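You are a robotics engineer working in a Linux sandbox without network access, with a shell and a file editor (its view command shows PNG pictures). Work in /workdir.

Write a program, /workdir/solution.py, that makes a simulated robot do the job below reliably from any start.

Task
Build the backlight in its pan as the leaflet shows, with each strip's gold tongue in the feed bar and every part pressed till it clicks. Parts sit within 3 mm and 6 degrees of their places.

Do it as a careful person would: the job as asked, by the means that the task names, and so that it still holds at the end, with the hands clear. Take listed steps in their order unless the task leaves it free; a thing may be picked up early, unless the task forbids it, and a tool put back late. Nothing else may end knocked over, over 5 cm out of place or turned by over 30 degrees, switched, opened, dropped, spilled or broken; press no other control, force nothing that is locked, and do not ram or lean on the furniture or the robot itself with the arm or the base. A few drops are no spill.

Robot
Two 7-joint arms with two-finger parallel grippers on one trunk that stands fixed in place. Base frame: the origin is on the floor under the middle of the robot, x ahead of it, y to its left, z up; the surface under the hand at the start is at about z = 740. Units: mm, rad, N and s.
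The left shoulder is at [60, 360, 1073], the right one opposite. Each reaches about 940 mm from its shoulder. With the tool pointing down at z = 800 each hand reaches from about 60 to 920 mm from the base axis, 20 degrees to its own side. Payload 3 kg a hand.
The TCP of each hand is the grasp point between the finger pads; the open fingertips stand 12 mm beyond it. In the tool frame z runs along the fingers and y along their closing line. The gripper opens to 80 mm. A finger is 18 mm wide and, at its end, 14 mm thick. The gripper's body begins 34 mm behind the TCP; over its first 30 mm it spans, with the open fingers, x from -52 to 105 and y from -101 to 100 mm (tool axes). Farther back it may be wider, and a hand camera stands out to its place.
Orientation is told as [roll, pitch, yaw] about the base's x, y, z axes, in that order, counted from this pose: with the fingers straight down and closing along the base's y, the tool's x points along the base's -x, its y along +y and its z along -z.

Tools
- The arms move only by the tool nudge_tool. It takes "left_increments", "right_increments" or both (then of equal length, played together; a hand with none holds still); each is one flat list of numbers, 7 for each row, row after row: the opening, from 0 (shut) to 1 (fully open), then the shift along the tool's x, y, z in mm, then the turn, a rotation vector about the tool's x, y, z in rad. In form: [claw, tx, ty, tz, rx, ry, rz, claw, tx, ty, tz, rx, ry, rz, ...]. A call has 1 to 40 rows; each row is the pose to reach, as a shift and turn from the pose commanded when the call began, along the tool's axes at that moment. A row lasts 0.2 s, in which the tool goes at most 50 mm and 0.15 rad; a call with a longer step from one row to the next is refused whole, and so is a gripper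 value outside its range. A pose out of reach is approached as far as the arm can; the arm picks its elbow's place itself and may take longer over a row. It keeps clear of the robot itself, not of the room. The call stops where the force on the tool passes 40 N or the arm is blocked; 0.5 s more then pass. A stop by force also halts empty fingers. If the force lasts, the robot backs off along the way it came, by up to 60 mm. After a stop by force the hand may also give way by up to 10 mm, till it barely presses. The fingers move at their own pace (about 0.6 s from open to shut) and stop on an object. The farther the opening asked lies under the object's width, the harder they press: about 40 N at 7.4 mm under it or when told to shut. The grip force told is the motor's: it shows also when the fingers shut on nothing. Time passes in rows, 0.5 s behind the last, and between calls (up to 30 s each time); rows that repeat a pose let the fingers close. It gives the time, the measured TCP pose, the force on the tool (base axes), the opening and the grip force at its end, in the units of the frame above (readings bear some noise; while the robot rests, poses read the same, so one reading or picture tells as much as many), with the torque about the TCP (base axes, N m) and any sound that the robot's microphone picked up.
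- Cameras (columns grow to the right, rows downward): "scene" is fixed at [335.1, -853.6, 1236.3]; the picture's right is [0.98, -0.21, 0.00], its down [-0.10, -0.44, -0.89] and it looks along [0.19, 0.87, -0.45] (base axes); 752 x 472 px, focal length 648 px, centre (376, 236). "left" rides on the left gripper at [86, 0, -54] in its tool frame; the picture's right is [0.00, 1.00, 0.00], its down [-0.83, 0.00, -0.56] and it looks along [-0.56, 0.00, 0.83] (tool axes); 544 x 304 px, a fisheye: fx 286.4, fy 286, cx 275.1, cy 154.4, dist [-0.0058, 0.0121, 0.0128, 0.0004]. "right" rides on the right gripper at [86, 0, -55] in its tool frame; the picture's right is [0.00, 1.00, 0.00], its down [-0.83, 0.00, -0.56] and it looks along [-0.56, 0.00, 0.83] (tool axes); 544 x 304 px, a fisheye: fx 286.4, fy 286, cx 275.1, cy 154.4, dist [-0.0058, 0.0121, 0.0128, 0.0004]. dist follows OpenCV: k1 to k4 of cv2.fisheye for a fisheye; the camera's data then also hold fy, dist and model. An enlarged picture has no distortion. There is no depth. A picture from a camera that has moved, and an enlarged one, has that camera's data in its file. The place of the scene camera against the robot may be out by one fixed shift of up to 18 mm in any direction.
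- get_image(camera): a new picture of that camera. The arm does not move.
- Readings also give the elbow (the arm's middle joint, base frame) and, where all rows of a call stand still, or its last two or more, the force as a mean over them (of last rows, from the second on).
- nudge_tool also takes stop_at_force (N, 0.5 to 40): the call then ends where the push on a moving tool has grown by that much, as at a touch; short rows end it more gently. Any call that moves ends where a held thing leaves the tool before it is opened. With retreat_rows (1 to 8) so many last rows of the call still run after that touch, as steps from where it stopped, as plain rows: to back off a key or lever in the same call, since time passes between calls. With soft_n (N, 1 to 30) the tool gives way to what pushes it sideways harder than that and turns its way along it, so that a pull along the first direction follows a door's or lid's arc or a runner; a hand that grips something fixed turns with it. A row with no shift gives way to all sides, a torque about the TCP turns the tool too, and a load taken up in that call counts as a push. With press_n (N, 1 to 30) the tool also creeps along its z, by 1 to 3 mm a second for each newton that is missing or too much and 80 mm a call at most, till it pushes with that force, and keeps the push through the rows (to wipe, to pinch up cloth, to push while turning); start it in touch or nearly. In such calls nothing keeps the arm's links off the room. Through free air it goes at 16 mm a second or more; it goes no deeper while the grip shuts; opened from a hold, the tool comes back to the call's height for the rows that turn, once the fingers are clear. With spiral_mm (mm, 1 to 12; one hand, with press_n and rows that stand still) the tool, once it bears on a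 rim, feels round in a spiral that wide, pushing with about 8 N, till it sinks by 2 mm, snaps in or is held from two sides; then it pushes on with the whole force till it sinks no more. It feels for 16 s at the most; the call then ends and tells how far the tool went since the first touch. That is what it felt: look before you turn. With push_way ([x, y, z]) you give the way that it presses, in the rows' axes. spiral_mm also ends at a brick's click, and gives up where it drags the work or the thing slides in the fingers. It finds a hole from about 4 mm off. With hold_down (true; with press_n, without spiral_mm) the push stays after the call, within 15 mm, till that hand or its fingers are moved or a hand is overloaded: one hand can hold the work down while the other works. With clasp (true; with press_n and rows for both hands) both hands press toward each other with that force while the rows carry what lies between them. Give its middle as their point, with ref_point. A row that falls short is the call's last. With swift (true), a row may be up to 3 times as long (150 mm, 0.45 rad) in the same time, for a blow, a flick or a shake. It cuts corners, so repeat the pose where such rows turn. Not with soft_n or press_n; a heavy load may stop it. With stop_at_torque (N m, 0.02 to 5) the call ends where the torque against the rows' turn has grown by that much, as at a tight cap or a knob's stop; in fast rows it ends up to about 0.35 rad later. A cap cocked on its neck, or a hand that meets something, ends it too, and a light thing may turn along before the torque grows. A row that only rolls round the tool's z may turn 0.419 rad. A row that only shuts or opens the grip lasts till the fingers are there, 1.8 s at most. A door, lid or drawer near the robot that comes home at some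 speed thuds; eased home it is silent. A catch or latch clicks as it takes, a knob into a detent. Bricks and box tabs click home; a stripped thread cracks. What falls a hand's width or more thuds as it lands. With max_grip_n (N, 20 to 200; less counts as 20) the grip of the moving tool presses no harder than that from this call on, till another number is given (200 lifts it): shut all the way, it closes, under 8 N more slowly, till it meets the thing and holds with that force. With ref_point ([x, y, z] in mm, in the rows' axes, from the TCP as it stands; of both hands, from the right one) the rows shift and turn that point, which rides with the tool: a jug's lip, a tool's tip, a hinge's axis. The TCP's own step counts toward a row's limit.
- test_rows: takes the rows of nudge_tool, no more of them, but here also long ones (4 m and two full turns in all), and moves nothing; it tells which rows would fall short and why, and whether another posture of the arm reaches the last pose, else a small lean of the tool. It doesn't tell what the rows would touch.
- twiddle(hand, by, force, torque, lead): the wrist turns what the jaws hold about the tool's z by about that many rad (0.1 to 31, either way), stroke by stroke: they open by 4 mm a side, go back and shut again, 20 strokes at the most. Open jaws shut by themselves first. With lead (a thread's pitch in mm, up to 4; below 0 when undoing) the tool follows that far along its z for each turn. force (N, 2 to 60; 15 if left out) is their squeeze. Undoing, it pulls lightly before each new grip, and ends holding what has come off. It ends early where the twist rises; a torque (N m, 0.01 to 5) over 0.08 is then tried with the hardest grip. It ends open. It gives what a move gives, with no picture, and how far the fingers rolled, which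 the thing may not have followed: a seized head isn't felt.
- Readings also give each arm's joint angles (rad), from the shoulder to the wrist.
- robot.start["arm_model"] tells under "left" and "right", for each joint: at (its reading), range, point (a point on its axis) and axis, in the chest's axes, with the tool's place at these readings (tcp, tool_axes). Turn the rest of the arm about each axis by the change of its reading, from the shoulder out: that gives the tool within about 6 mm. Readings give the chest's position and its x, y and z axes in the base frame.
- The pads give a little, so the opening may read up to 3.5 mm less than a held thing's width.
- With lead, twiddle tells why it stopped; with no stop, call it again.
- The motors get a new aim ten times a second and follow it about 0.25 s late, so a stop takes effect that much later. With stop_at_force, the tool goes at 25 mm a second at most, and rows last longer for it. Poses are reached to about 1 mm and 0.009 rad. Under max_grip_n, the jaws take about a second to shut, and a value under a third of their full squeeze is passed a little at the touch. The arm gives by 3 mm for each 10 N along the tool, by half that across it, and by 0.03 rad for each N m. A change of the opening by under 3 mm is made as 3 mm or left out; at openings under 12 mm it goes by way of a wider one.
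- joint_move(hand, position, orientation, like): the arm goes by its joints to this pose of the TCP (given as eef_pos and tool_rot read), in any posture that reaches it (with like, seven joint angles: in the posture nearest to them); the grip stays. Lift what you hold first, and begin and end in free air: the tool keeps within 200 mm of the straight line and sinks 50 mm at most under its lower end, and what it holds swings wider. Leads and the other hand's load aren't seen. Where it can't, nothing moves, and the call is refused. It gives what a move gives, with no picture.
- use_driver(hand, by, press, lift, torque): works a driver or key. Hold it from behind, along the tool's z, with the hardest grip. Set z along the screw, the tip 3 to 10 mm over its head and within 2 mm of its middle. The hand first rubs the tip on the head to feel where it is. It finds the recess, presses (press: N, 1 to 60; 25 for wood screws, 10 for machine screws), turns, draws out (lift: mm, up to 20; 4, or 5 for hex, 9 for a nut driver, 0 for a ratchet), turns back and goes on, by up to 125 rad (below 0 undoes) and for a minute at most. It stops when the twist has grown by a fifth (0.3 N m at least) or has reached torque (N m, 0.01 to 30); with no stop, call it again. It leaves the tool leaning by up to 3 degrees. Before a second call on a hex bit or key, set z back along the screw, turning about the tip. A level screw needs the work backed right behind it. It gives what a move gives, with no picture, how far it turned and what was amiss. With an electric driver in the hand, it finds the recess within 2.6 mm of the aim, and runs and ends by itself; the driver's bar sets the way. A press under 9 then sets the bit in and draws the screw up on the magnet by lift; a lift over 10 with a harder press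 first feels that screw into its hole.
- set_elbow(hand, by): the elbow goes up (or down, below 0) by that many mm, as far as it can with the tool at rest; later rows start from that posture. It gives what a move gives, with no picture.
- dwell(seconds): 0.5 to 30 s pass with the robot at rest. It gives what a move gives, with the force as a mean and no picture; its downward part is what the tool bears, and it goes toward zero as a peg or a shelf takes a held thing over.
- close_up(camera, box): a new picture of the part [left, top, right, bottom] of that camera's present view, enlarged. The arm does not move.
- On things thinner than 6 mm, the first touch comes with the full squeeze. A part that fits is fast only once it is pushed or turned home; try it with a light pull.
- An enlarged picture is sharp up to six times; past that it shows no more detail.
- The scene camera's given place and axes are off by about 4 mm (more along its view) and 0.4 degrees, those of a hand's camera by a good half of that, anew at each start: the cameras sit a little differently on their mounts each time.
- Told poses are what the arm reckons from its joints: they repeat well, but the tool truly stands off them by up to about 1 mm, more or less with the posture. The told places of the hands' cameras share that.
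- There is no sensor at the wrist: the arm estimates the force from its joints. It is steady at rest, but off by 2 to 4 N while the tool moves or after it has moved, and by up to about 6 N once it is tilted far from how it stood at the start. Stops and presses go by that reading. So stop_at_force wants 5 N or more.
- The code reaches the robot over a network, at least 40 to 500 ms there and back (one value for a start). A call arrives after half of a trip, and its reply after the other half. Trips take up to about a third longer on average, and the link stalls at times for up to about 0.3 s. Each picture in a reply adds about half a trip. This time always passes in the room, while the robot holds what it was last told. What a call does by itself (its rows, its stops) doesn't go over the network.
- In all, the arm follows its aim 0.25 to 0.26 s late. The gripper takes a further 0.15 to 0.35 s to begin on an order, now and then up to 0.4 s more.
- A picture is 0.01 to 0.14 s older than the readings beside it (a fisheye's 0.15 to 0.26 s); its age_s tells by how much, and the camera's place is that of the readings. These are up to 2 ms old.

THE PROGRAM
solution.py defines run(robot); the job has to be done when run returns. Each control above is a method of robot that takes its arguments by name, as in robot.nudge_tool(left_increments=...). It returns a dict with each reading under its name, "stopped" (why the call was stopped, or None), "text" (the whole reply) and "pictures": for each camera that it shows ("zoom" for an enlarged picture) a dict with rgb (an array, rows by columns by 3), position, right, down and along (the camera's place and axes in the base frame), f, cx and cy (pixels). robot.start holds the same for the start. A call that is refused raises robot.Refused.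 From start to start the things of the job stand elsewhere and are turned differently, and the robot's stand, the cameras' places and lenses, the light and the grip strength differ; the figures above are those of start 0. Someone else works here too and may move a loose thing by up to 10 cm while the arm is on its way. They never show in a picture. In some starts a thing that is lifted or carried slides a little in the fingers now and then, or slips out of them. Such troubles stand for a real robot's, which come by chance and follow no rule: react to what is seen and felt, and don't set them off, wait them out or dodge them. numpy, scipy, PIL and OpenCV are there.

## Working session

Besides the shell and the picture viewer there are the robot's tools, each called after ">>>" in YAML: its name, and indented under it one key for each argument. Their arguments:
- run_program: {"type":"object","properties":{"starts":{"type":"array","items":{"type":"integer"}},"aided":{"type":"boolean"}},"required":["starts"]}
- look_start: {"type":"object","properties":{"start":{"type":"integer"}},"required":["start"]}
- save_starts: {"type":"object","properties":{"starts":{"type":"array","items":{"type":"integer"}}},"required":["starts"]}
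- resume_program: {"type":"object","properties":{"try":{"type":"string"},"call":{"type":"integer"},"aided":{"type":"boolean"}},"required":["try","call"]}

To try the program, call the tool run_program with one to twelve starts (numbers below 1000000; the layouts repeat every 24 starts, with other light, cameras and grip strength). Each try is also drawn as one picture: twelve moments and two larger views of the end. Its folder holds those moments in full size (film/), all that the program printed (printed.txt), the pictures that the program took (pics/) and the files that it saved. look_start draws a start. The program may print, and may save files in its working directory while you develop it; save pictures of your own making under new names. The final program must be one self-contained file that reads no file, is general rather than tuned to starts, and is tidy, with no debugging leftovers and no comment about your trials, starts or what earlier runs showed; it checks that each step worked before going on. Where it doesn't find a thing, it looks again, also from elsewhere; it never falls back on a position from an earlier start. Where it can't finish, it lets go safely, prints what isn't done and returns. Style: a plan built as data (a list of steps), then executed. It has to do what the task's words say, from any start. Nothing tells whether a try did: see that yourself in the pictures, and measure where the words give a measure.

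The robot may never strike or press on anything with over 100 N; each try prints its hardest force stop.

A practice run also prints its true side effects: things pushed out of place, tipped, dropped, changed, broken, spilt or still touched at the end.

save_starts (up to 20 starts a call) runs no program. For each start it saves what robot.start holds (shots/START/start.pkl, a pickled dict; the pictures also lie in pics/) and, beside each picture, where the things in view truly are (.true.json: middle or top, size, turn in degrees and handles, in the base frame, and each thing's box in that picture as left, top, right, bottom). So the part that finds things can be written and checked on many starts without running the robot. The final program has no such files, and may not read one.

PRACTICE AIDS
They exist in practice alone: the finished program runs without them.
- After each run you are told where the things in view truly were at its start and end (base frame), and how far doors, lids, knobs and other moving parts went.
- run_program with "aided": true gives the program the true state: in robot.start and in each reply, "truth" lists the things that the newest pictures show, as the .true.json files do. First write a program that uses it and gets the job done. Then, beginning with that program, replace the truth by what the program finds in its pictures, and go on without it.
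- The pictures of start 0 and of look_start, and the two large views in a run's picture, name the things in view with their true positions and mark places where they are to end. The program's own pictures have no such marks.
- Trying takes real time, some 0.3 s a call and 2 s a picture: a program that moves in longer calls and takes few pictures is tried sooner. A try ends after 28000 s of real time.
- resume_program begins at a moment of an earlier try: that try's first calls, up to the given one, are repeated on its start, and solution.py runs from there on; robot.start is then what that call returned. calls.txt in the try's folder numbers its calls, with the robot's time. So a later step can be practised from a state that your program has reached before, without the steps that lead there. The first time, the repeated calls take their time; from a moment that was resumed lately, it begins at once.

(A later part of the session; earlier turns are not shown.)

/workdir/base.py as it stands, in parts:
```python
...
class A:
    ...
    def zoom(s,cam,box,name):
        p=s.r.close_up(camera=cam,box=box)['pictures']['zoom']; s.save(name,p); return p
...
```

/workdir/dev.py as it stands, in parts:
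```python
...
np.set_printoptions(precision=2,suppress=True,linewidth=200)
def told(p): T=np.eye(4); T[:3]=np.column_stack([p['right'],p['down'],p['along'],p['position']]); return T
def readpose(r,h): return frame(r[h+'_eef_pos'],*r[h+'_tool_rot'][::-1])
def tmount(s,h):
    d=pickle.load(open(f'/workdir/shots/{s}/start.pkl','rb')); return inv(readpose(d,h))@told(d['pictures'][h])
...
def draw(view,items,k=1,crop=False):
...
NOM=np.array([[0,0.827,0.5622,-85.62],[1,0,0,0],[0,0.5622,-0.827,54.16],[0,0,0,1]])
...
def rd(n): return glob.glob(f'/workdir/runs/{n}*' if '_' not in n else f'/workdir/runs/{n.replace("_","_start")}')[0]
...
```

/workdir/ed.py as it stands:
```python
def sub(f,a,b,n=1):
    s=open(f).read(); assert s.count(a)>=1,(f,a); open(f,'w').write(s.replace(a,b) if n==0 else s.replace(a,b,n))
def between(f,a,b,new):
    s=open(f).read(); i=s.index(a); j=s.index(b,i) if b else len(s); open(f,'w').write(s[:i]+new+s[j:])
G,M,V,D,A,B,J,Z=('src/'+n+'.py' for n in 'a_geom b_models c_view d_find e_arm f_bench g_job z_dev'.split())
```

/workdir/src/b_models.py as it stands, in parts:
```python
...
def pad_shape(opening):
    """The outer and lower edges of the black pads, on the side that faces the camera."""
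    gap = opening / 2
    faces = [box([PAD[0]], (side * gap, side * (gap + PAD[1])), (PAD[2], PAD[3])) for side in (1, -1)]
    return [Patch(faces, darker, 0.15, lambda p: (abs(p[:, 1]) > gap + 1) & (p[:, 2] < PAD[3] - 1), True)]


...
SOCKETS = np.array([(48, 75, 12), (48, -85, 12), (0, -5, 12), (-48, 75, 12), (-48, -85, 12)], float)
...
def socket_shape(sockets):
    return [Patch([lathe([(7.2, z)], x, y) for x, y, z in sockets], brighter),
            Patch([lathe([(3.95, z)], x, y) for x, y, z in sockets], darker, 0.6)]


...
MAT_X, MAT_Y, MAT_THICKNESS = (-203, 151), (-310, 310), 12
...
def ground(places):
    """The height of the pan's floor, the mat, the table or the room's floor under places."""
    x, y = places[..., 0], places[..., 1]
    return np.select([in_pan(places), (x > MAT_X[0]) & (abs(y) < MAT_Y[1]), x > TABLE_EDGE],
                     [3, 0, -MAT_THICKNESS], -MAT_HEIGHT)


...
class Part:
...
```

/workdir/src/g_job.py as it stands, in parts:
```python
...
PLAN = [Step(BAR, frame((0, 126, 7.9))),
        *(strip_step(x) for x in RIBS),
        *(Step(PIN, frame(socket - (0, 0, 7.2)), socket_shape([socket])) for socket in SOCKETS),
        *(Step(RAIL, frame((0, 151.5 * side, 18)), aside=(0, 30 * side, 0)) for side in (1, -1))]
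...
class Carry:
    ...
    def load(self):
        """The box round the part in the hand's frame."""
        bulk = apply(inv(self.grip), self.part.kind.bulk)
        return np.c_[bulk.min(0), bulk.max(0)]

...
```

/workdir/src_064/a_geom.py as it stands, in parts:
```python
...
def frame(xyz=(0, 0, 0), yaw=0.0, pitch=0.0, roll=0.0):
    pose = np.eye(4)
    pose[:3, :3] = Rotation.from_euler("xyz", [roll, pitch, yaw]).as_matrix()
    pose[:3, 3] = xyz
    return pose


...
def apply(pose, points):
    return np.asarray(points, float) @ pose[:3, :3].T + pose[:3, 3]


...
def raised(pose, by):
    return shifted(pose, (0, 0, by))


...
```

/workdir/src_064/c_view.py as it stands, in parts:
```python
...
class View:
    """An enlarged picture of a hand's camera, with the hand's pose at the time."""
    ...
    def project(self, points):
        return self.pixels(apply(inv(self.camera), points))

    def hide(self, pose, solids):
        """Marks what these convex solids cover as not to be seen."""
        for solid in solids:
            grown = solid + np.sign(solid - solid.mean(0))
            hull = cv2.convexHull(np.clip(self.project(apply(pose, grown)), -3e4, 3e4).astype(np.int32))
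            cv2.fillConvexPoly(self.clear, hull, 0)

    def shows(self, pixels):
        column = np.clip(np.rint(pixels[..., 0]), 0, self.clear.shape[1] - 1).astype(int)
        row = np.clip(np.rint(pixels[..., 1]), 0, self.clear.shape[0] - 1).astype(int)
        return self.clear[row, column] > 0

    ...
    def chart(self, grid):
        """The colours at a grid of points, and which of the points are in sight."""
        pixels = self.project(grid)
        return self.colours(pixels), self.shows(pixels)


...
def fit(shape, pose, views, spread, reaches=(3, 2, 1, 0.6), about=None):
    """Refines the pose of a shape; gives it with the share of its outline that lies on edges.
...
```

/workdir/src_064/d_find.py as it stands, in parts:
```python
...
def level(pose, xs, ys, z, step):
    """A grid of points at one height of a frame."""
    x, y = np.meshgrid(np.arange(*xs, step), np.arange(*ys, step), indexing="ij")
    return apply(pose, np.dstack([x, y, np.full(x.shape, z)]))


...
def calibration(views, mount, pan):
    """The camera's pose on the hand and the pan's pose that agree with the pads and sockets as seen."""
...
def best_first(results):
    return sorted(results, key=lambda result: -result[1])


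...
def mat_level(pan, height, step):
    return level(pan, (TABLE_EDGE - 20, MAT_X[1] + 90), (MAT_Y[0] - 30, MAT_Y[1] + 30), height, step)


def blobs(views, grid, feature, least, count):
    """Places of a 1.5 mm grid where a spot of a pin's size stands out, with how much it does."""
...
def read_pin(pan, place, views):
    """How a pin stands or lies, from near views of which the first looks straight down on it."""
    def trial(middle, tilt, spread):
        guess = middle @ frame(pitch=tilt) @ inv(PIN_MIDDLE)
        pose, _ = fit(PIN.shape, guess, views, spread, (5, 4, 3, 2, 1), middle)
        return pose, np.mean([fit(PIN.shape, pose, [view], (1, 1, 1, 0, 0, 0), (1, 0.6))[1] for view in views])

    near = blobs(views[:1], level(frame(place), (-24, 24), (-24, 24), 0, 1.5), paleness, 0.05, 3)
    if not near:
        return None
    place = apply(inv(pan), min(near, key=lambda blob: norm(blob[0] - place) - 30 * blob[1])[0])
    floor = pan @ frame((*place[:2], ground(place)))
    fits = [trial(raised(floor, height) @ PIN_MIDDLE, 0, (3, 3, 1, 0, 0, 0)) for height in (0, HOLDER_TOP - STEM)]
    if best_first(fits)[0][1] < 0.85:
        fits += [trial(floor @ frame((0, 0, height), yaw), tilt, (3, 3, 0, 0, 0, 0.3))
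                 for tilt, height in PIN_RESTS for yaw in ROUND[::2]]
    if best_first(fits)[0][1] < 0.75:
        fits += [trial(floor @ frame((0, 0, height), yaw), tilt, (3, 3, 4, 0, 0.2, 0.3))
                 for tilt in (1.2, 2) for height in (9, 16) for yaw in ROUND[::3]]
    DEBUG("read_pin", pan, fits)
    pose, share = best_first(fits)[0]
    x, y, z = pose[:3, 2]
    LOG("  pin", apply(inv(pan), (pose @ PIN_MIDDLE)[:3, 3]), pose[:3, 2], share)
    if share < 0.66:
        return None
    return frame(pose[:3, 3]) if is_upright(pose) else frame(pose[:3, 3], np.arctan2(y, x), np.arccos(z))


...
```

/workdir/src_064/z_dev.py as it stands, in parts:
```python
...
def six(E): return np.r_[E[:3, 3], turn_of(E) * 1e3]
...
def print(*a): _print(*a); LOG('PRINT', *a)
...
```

View /workdir/pics/a.png

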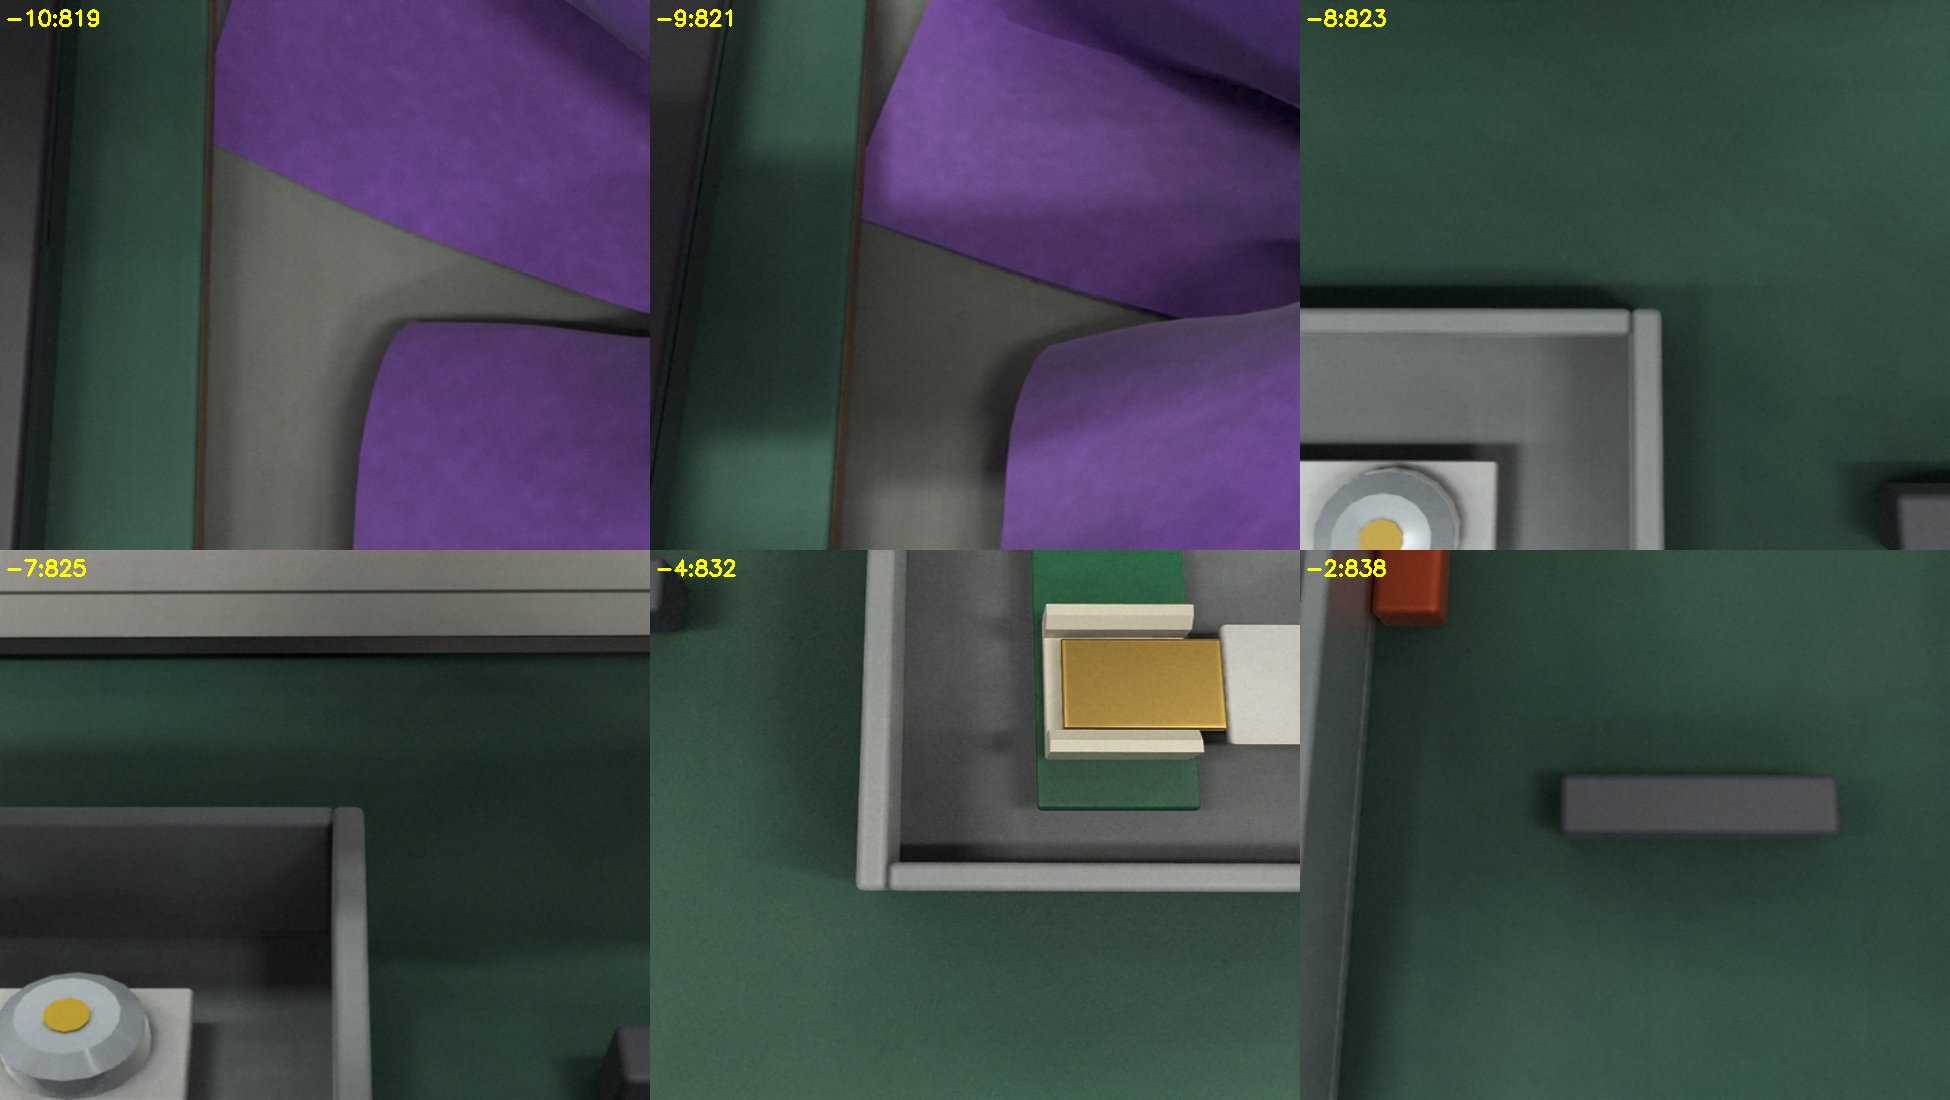

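```bash
cd /workdir && cat > fv.py <<'P'
from dev import *
import json
def fviews(run):
    out=[]
    for f in sorted(glob.glob(rd(run)+'/pics/*zoom.json')):
        d=json.load(open(f)); d['file']=f[:-4]+'png'; out.append(d)
    return out
def fview(d,gain=1):
    d=dict(d,rgb=cv2.imread(d['file'])[...,::-1]); cam=told(d)
    return View(d,cam@inv(NOM),NOM,80 if d['f']<400 else 60,gain)
P
python - <<'P'
from fv import *
ims=[]
for run,pin in (('064_363',(411,11,772)),('064_362',(266,-224,746))):
    L=fviews(run); S=[i for i,d in enumerate(L) if d['f']<400 and d['position'][2]>940]
    print(run,S)
    S=S[-10:] if '363' in run else S[-50:-40] if len(S)>50 else S[3:13]
    row=[]
    for i in S:
        v=fview(L[i]); u=v.project(np.array([pin]))[0]
        im=cv2.getRectSubPix(v.rgb.astype(np.uint8),(90,90),tuple(map(float,np.clip(u,0,600))))
        im=cv2.resize(im[::-1,::-1],(380,380),interpolation=cv2.INTER_CUBIC); cv2.putText(im,f'{i} {v.shows(u)}',(5,25),0,.7,(255,255,0),2); row.append(im)
    ims+=[np.hstack(row[:5]),np.hstack(row[5:])]
cv2.imwrite('pics/a.png',np.vstack(ims)[...,::-1])
P
```

```text
064_363 [0, 2, 6, 9, 10, 11, 12, 13, 14, 15, 16, 17, 18, 44, 45, 46, 47, 48, 49, 50, 51, 52, 53, 64, 65, 66, 67, 68, 69, 70, 71, 72, 73, 92, 93, 94, 95, 96, 97, 98, 99, 100, 101, 120, 121, 122, 123, 124, 125, 126, 127, 128, 129, 148, 149, 150, 151, 152, 153, 154, 155, 156, 157, 176, 177, 178, 179, 180, 181, 182, 183, 184, 185, 204, 205, 206, 207, 208, 209, 210, 211, 212, 213, 232, 233, 234, 235, 236, 237, 238, 239, 240, 241]
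064_362 [0, 2, 6, 9, 10, 11, 12, 13, 14, 15, 16, 17, 18, 47, 48, 49, 50, 51, 52, 53, 54, 55, 56, 75, 76, 77, 78, 79, 80, 81, 82, 83, 84, 103, 104, 105, 106, 107, 108, 109, 110, 111, 112]
```

View /workdir/pics/a.png

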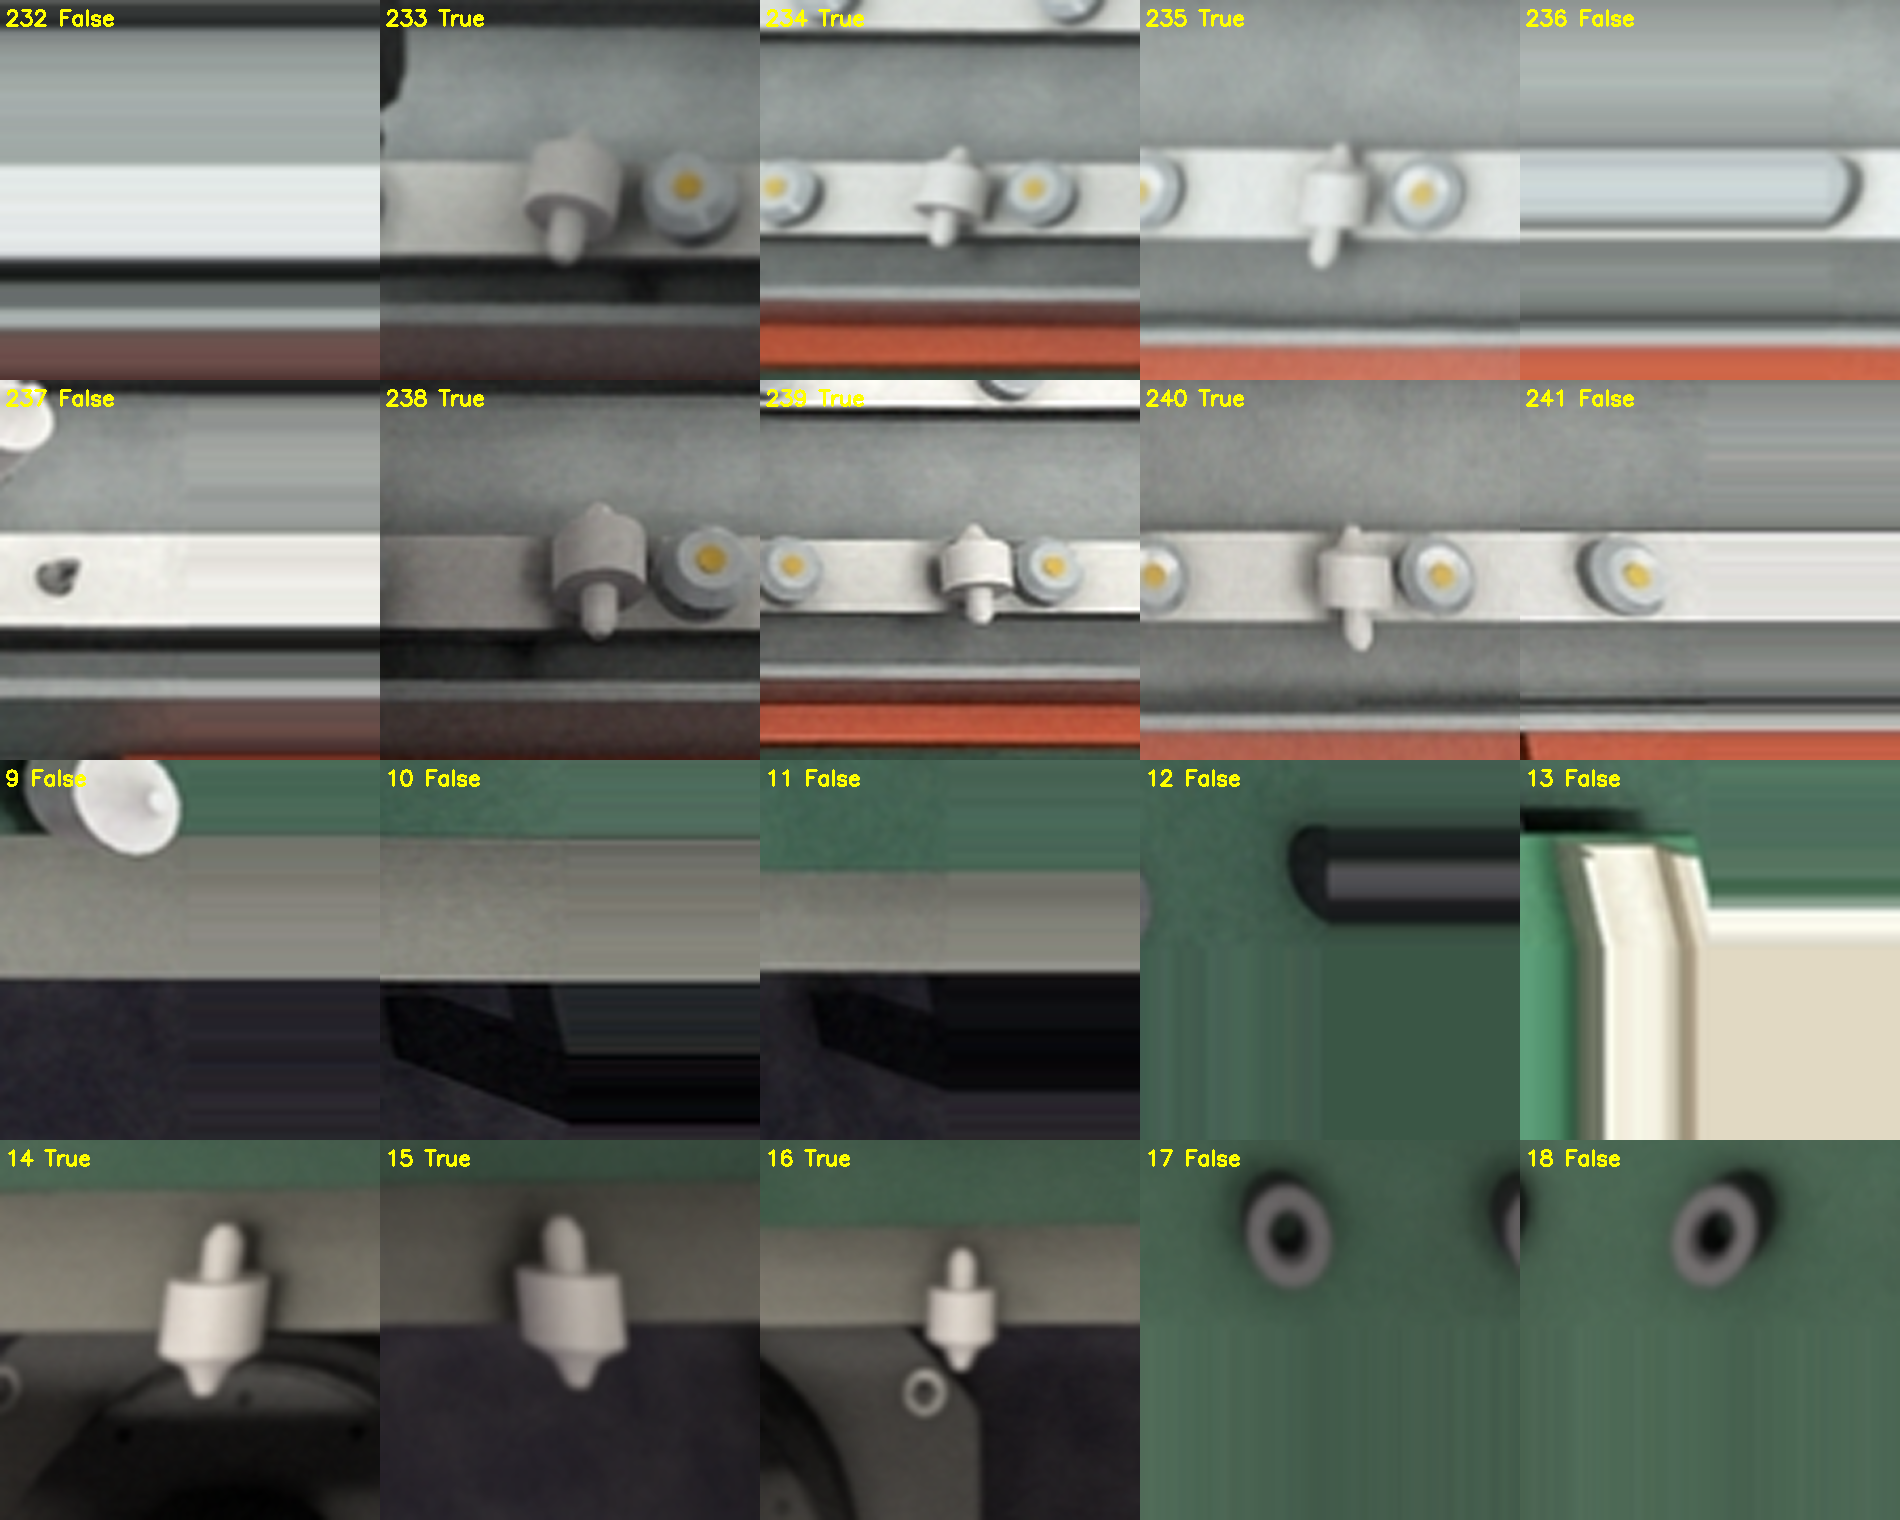

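```bash
cd /workdir && export OMP_NUM_THREADS=1 OPENBLAS_NUM_THREADS=1; python - <<'P'
from fv import *
L=fviews('064_362'); pin=np.array((266,-224,746.)); ims=[]
for i,d in enumerate(L):
    if d['f']>400:
        v=fview(d); u=v.project(pin[None])[0]
        if (u>0).all() and (u<v.rgb.shape[1::-1]).all():
            print(i,d['position'],u,v.shows(u),v.rgb.shape); im=cv2.resize(v.rgb.astype(np.uint8)[::-1,::-1],(380,380)); cv2.putText(im,f'{i}',(5,25),0,.7,(255,255,0),2); ims.append(im)
ims=ims[:10]
while len(ims)%5: ims.append(0*im)
cv2.imwrite('pics/a.png',np.vstack([np.hstack(ims[k:k+5]) for k in range(0,len(ims),5)])[...,::-1])
pan=frame((485,-90,752))
for a in (9,47,75,103):
    V=[fview(d) for d in L[a:a+10]]
    found = [blob for height in (12, 5, 6 - MAT_THICKNESS) for blob in blobs(V, mat_level(pan, height, 1.5)[:-60], paleness, 0.1, 25)]
    print(a,[(k,p.round().tolist(),round(float(s),2)) for k,(p,s) in enumerate(best_first(found)) if norm(p-pin)<30])
P
```

```text
33 [253.8, -223.8, 882.3] [297.57 288.69] True (544, 544, 3)
34 [174.1, -219.4, 863.3] [299.63 263.15] True (544, 544, 3)
57 [253.9, -223.9, 881.6] [288.1  290.95] True (544, 544, 3)
58 [173.5, -219.3, 862.8] [289.73 270.07] True (544, 544, 3)
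85 [255.5, -225.6, 881.7] [294.48 277.94] True (544, 544, 3)
86 [173.9, -220.6, 862.3] [292.33 254.74] True (544, 544, 3)
113 [254.3, -224.2, 881.1] [283.64 286.29] True (544, 544, 3)
114 [174.4, -218.8, 863.0] [284.88 262.13] True (544, 544, 3)
115 [209.0, -223.5, 867.6] [294.23 250.4 ] True (544, 544, 3)
9 [(10, [268.0, -226.0, 746.0], 0.6), (16, [270.0, -226.0, 757.0], 0.49)]
47 [(0, [268.0, -228.0, 746.0], 0.56), (1, [270.0, -228.0, 757.0], 0.42), (19, [274.0, -226.0, 764.0], 0.23), (73, [274.0, -202.0, 746.0], 0.13)]
75 [(0, [268.0, -228.0, 746.0], 0.58), (1, [272.0, -224.0, 757.0], 0.42), (17, [278.0, -226.0, 764.0], 0.26), (67, [275.0, -202.0, 746.0], 0.14)]
103 [(0, [268.0, -226.0, 746.0], 0.58), (1, [270.0, -226.0, 757.0], 0.49), (5, [272.0, -222.0, 764.0], 0.32), (65, [274.0, -252.0, 746.0], 0.13), (68, [272.0, -204.0, 746.0], 0.13)]
```

View /workdir/pics/a.png

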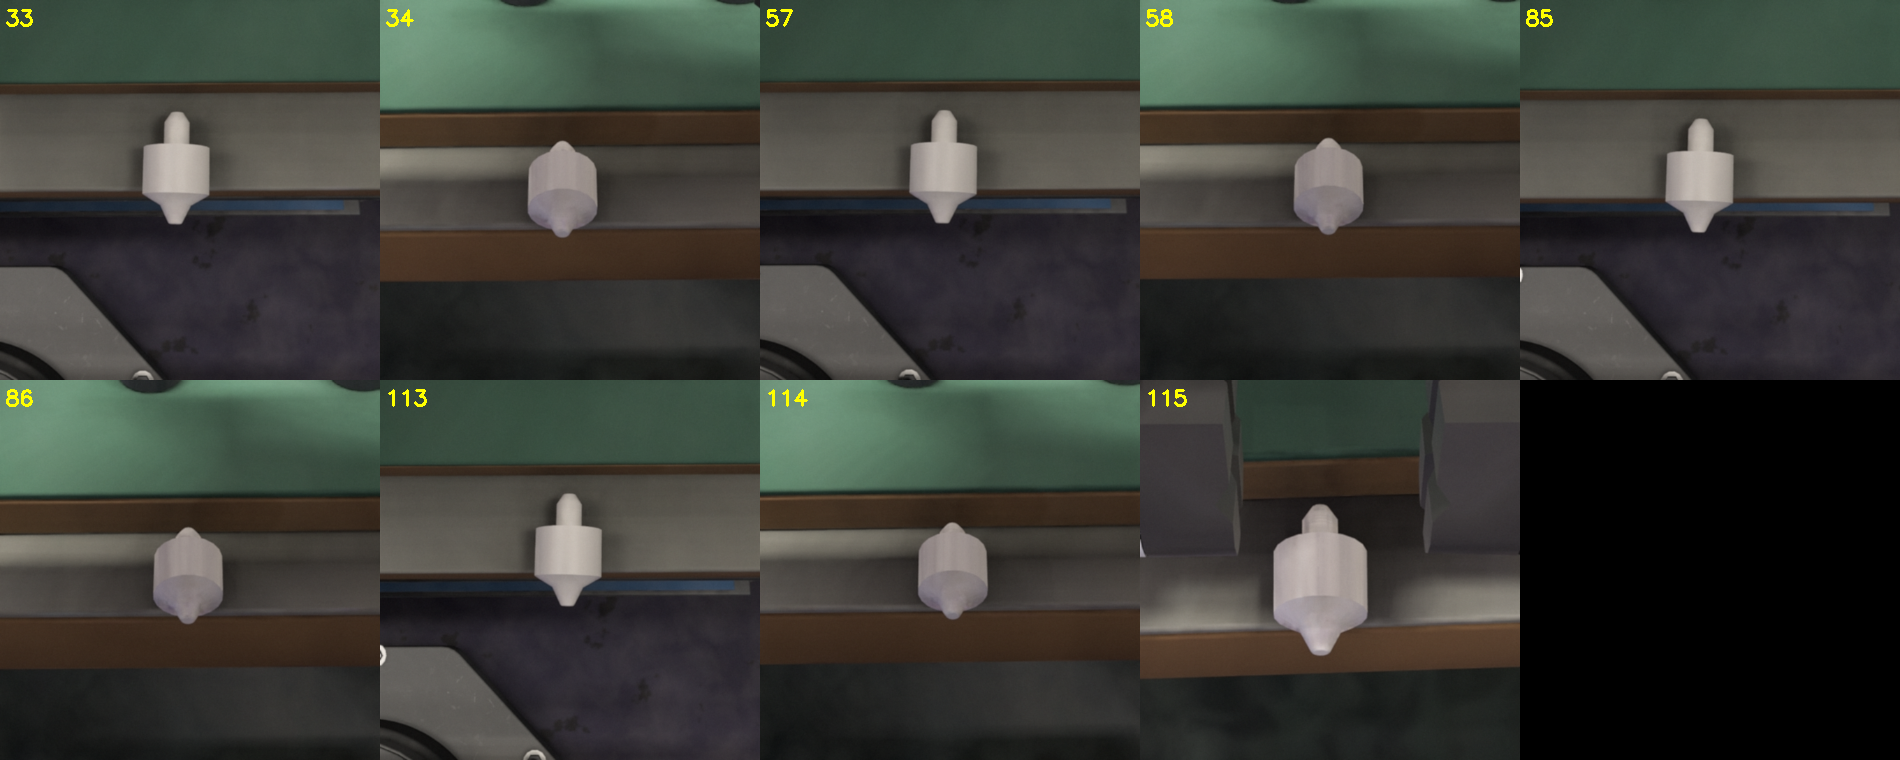

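>>> save_starts:
  starts: [362,363]

```text
shots/362: start.pkl, pics/000_scene.true.json, pics/000_right.true.json, pics/000_left.true.json
shots/363: start.pkl, pics/000_scene.true.json, pics/000_right.true.json, pics/000_left.true.json
```

```bash
cd /workdir && export OMP_NUM_THREADS=1 OPENBLAS_NUM_THREADS=1; cat > todev.py <<'P'
"""todev.py run : writes vNNN.pkl views for a run of the final program into /workdir/runs/9xx."""
from fv import *
import sys,os
run=sys.argv[1]; s=run.split('_')[1]; L=fviews(run); pan=frame((*map(float,sys.argv[2:4]),752)); C={}
def mk(d,h,mount,gain=np.ones(3)):
    d=dict(d,rgb=cv2.imread(d['file'])[...,::-1]); return View(d,told(d)@inv(tmount(s,h)),mount,80 if d['f']<400 else 60,gain)
for h,a in (('right',1),('left',5)):
    V=[mk(d,h,tmount(s,h)) for d in L[a:a+4]]; m,pan=calibration(V,tmount(s,h),pan)
    c,seen=V[1].chart(level(pan,(-90,90),(-145,145),5,4)); C[h]=(m,160/np.median(c[seen],0),L[a]['f'],L[a]['cy'])
print({h:c[2:] for h,c in C.items()})
out=f'/workdir/conv/{s}'; os.makedirs(out,exist_ok=True)
pickle.dump((C,pan),open(out+'/cal.pkl','wb'))
P
python todev.py 064_362 485 -90; python todev.py 064_363 485 10
cat >> fv.py <<'P'
def cview(run,i,h=None):
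    s=run.split('_')[1]; C,pan=pickle.load(open(f'/workdir/conv/{s}/cal.pkl','rb')); d=fviews(run)[i]
    h=h or ('left' if d['position'][1]>pan[1,3] else 'right')
    d=dict(d,rgb=cv2.imread(d['file'])[...,::-1]); v=View(d,told(d)@inv(tmount(s,h)),C[h][0],80 if d['f']<400 else 60,C[h][1]); v.pan=pan; return v
P
cat > t40.py <<'P'
from fv import *
for i in (33,57,85,113):
    V=[cview('064_362',i+k,'right') for k in (0,1)]
    print(i, read_pin(V[0].pan,np.array([267,-225,746.]),V) is not None)
P
python t40.py; python - <<'P'
from ed import *
sub(D,'ground(place)))','max(ground(place), -MAT_THICKNESS)))')
P
python t40.py; grep -n "close_up" runs/064_start363/calls.txt | sed -n '44,46p;64,66p'
```

```text
calibrated [-1.02  0.28  0.43 -0.    0.01  0.    0.22  1.79 -0.02  0.    0.    0.01] 0.57 [486.72 -88.71 751.98]
calibrated [-0.73  0.25  0.14  0.    0.01 -0.   -0.07  0.51  0.71  0.    0.    0.01] 0.94 [485.36 -90.1  752.69]
{'right': (320.0, 276.1), 'left': (320.0, 276.1)}
calibrated [ 0.1  -0.56 -0.71  0.   -0.    0.   -1.4   0.37  0.05  0.    0.   -0.  ] 0.54 [483.7    9.87 752.05]
calibrated [ 0.28 -0.23 -0.22  0.   -0.    0.    0.1   0.2  -0.15  0.    0.   -0.  ] 0.94 [483.9    8.87 751.89]
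{'right': (320.0, 276.1), 'left': (320.0, 276.1)}
  pin [-218.73 -133.94   -5.5 ] [-1.    0.02  0.  ] 0.87
33 True
  pin [-218.92 -135.15   -5.5 ] [-1.    0.02  0.  ] 0.89
57 True
  pin [-218.64 -135.42   -5.5 ] [-1.    0.02  0.  ] 0.68
85 True
  pin [-218.76 -135.32   -5.5 ] [-1.    0.02  0.  ] 0.88
113 True
  pin [-218.73 -133.94   -5.5 ] [-1.    0.02  0.  ] 0.87
33 True
  pin [-218.92 -135.15   -5.5 ] [-1.    0.02  0.  ] 0.89
57 True
  pin [-218.64 -135.42   -5.5 ] [-1.    0.02  0.  ] 0.68
85 True
  pin [-218.76 -135.32   -5.5 ] [-1.    0.02  0.  ] 0.88
113 True
263:263 569.2 s close_up
274:274 591.8 s close_up
276:276 595.4 s close_up
339:339 731.4 s close_up
352:352 759.1 s close_up
354:354 762.7 s close_up
```

```bash
cd /workdir && export OMP_NUM_THREADS=1 OPENBLAS_NUM_THREADS=1; cat > t40.py <<'P'
from fv import *
for i in (33,57,85,113):
    V=[cview('064_362',i+k,'right') for k in (0,1)]; pan=V[0].pan
    place=V[0].camera[:3,3]-(-12,0,135)
    print(i,place,[[ (apply(inv(pan),p).round(1).tolist(),round(float(s),2)) for p,s in blobs(V[:1], level(frame(place+(d,0,0)), (-24, 24), (-24, 24), 0, 1.5), paleness, 0.05, 1)] for d in (-.7,0,.7)])
s='363'
L=fviews('064_363'); C,pan=pickle.load(open(f'/workdir/conv/{s}/cal.pkl','rb'))
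for k in range(1,5):
    v=cview('064_363',k,'right'); p,sh=fit(socket_shape(SOCKETS),pan,[v],(3,3,3,0,0,.02)); print(k,six(inv(pan)@p),sh)
P
python t40.py; grep -h calibrated runs/06[12]*/log.txt | sed 's/.*\] \([0-9.]*\) \[/\1 [/' | sort | head -8
```

```text
33 [ 264.91 -224.47  750.09] [[([-219.7, -132.8, -2.6], 0.53)], [([-217.5, -132.8, -2.6], 0.51)], [([-219.8, -132.8, -2.6], 0.53)]]
57 [ 265.   -224.55  749.39] [[([-219.6, -132.9, -3.3], 0.53)], [([-218.9, -132.9, -3.3], 0.51)], [([-219.7, -132.9, -3.3], 0.54)]]
85 [ 266.6  -226.26  749.49] [[([-219.5, -133.1, -3.2], 0.53)], [([-217.3, -133.1, -3.2], 0.52)], [([-219.6, -133.1, -3.2], 0.54)]]
113 [ 265.4  -224.85  748.89] [[([-217.7, -134.7, -3.8], 0.53)], [([-218.5, -134.7, -3.8], 0.55)], [([-217.8, -134.7, -3.8], 0.53)]]
1 [-0.31  1.05 -0.03  0.    0.    0.33] 0.7783197831978319
2 [0.13 1.06 0.4  0.   0.   1.2 ] 0.796639566395664
3 [-0.29  0.98  0.14  0.    0.   -0.04] 0.8860162601626016
4 [-0.23  0.96  0.15  0.    0.    1.16] 0.8332249322493225
0.74 [534.73   9.95 751.89]
0.76 [635.62 -88.74 752.45]
0.78 [585.09 -39.19 751.89]
0.78 [684.86 -90.71 751.54]
0.79 [485.24  10.59 752.37]
0.8 [485.1  -39.76 752.16]
0.8 [635.07 -89.91 752.07]
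0.8 [684.26  60.56 752.07]
```

```bash
cd /workdir && export OMP_NUM_THREADS=1 OPENBLAS_NUM_THREADS=1; cat > t41.py <<'P'
from fv import *
ims=[]
for s in ('362','363'):
    C,pan=pickle.load(open(f'/workdir/conv/{s}/cal.pkl','rb'))
    for h,a in (('right',1),('left',5)):
        V=[cview('064_'+s,a+k,h) for k in range(4)]
        f=copy.copy(V[0]); f.rgb=np.max([v.rgb for v in V],0)
        print(s,h,six(inv(NOM)@tmount(s,h)),six(inv(NOM)@C[h][0]),fit(pad_shape(80),f.hand_pose,[f],(0.01,)*3+(0,)*3)[1])
        if h=='right' or s=='362': ims.append(draw(f,[(f.hand_pose,pad_shape(80))],3)[150:600])
cv2.imwrite('pics/a.png',np.vstack(ims)[...,::-1])
P
python t41.py
```

```text
362 right [0.85 0.58 0.55 0.04 0.77 1.71] [ 0.2   0.54 -2.38 -1.8  11.15  3.12] 0.527027027027027
362 left [ 0.42  0.2  -0.24  0.06  1.33  0.6 ] [-2.28  0.67  0.98  1.14  7.68 -0.88] 0.9763513513513513
363 right [ 0.   -1.79 -0.54  0.08 -0.62  0.02] [ 0.79 -0.5   1.2   3.2  -0.66  1.57] 0.0033783783783783786
363 left [-0.4  -0.57 -0.55 -0.28 -1.13 -0.08] [ 2.24 -0.17  3.51  0.16 -3.92  0.16] 1.0
```

View /workdir/pics/a.png

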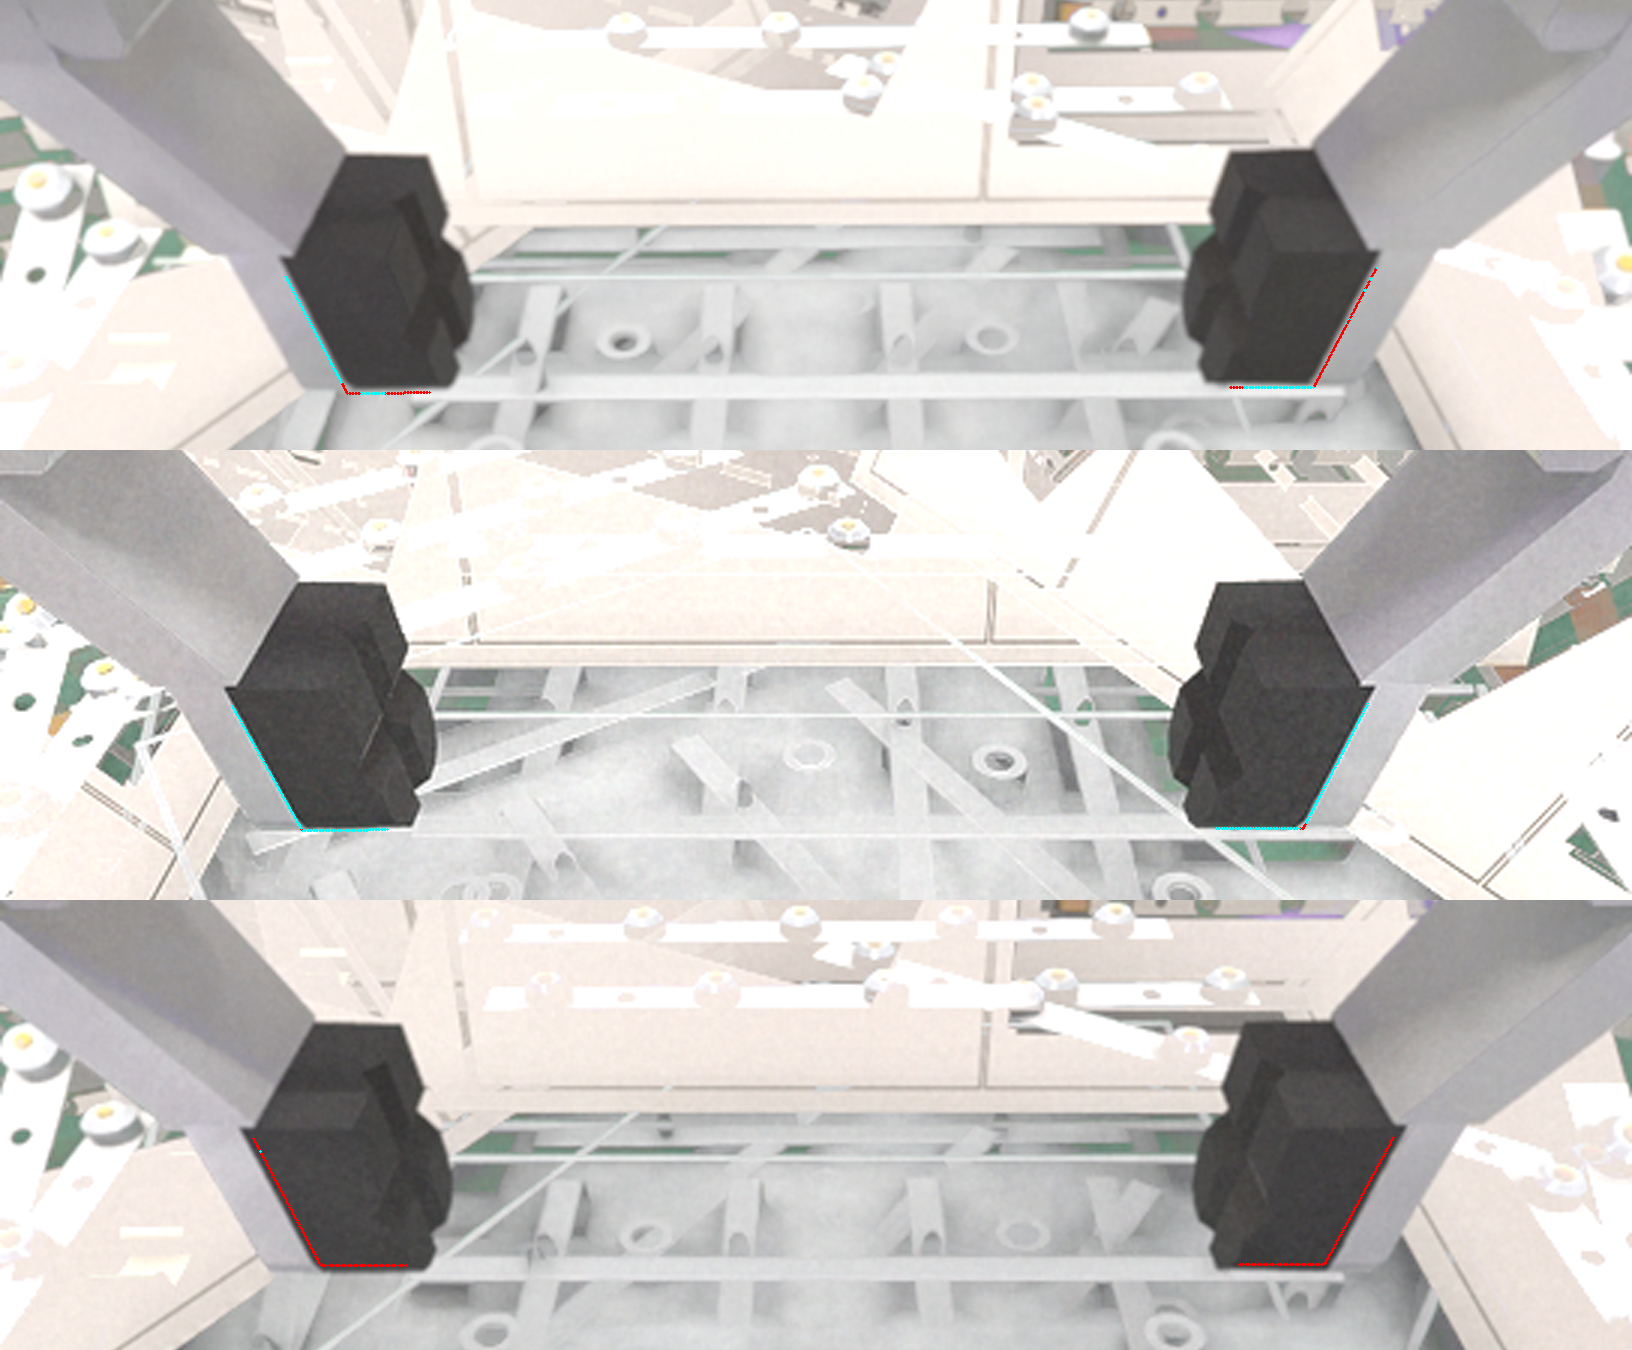

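```bash
cd /workdir && export OMP_NUM_THREADS=1 OPENBLAS_NUM_THREADS=1; cat > t40.py <<'P'
from fv import *
import dev,sys
def LOG(*a): print(round(a[-1],2),end=' ')
dev.LOG=LOG
if sys.argv[1]=='t':
  for i in (33,85):
    V=[cview('064_362',i+k,'right') for k in (0,1)]; pan=V[0].pan; place=V[0].camera[:3,3]-(-12,0,135)
    for dz in (-2,-1,0,1,2): read_pin(raised(pan,dz),place,V)
    print()
else:
  seated=lambda pan:[Part(s.kind,pan@s.seat) for s in PLAN[:9]]
  for i in list(range(74,92,2))+list(range(102,110,2)):
    V=[cview('064_363',i+k) for k in (0,1)]; pan=V[0].pan; place=V[0].camera[:3,3]-(-12,0,135)
    for v in V:
        for p in seated(pan): v.hide(p.pose,p.kind.solids)
    read_pin(pan,place,V)
  print()
P
(python t40.py t >o1.txt & python t40.py f >o2.txt; wait; cat o1.txt o2.txt)
python - <<'P'
from ed import *
sub(D,'[view], (1, 1, 1, 0, 0, 0), (1, 0.6))[1] for view in views])','[view], (1, 1, 1, 0, 0, 0), (2, 1, 0.6))[1] for view in views])')
P
(python t40.py t >o1.txt & python t40.py f >o2.txt; wait; cat o1.txt o2.txt)
```

```text
0.6 0.6 0.87 0.65 0.48 
0.61 0.68 0.68 0.7 0.59 
0.39 0.61 0.44 0.5 0.24 0.39 0.33 0.48 0.47 0.48 0.42 0.43 
1.0 0.98 0.9 0.88 0.83 
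1.0 0.96 0.9 0.87 0.82 
0.41 0.57 0.46 0.5 0.25 0.41 0.33 0.48 0.49 0.47 0.44 0.41 
```

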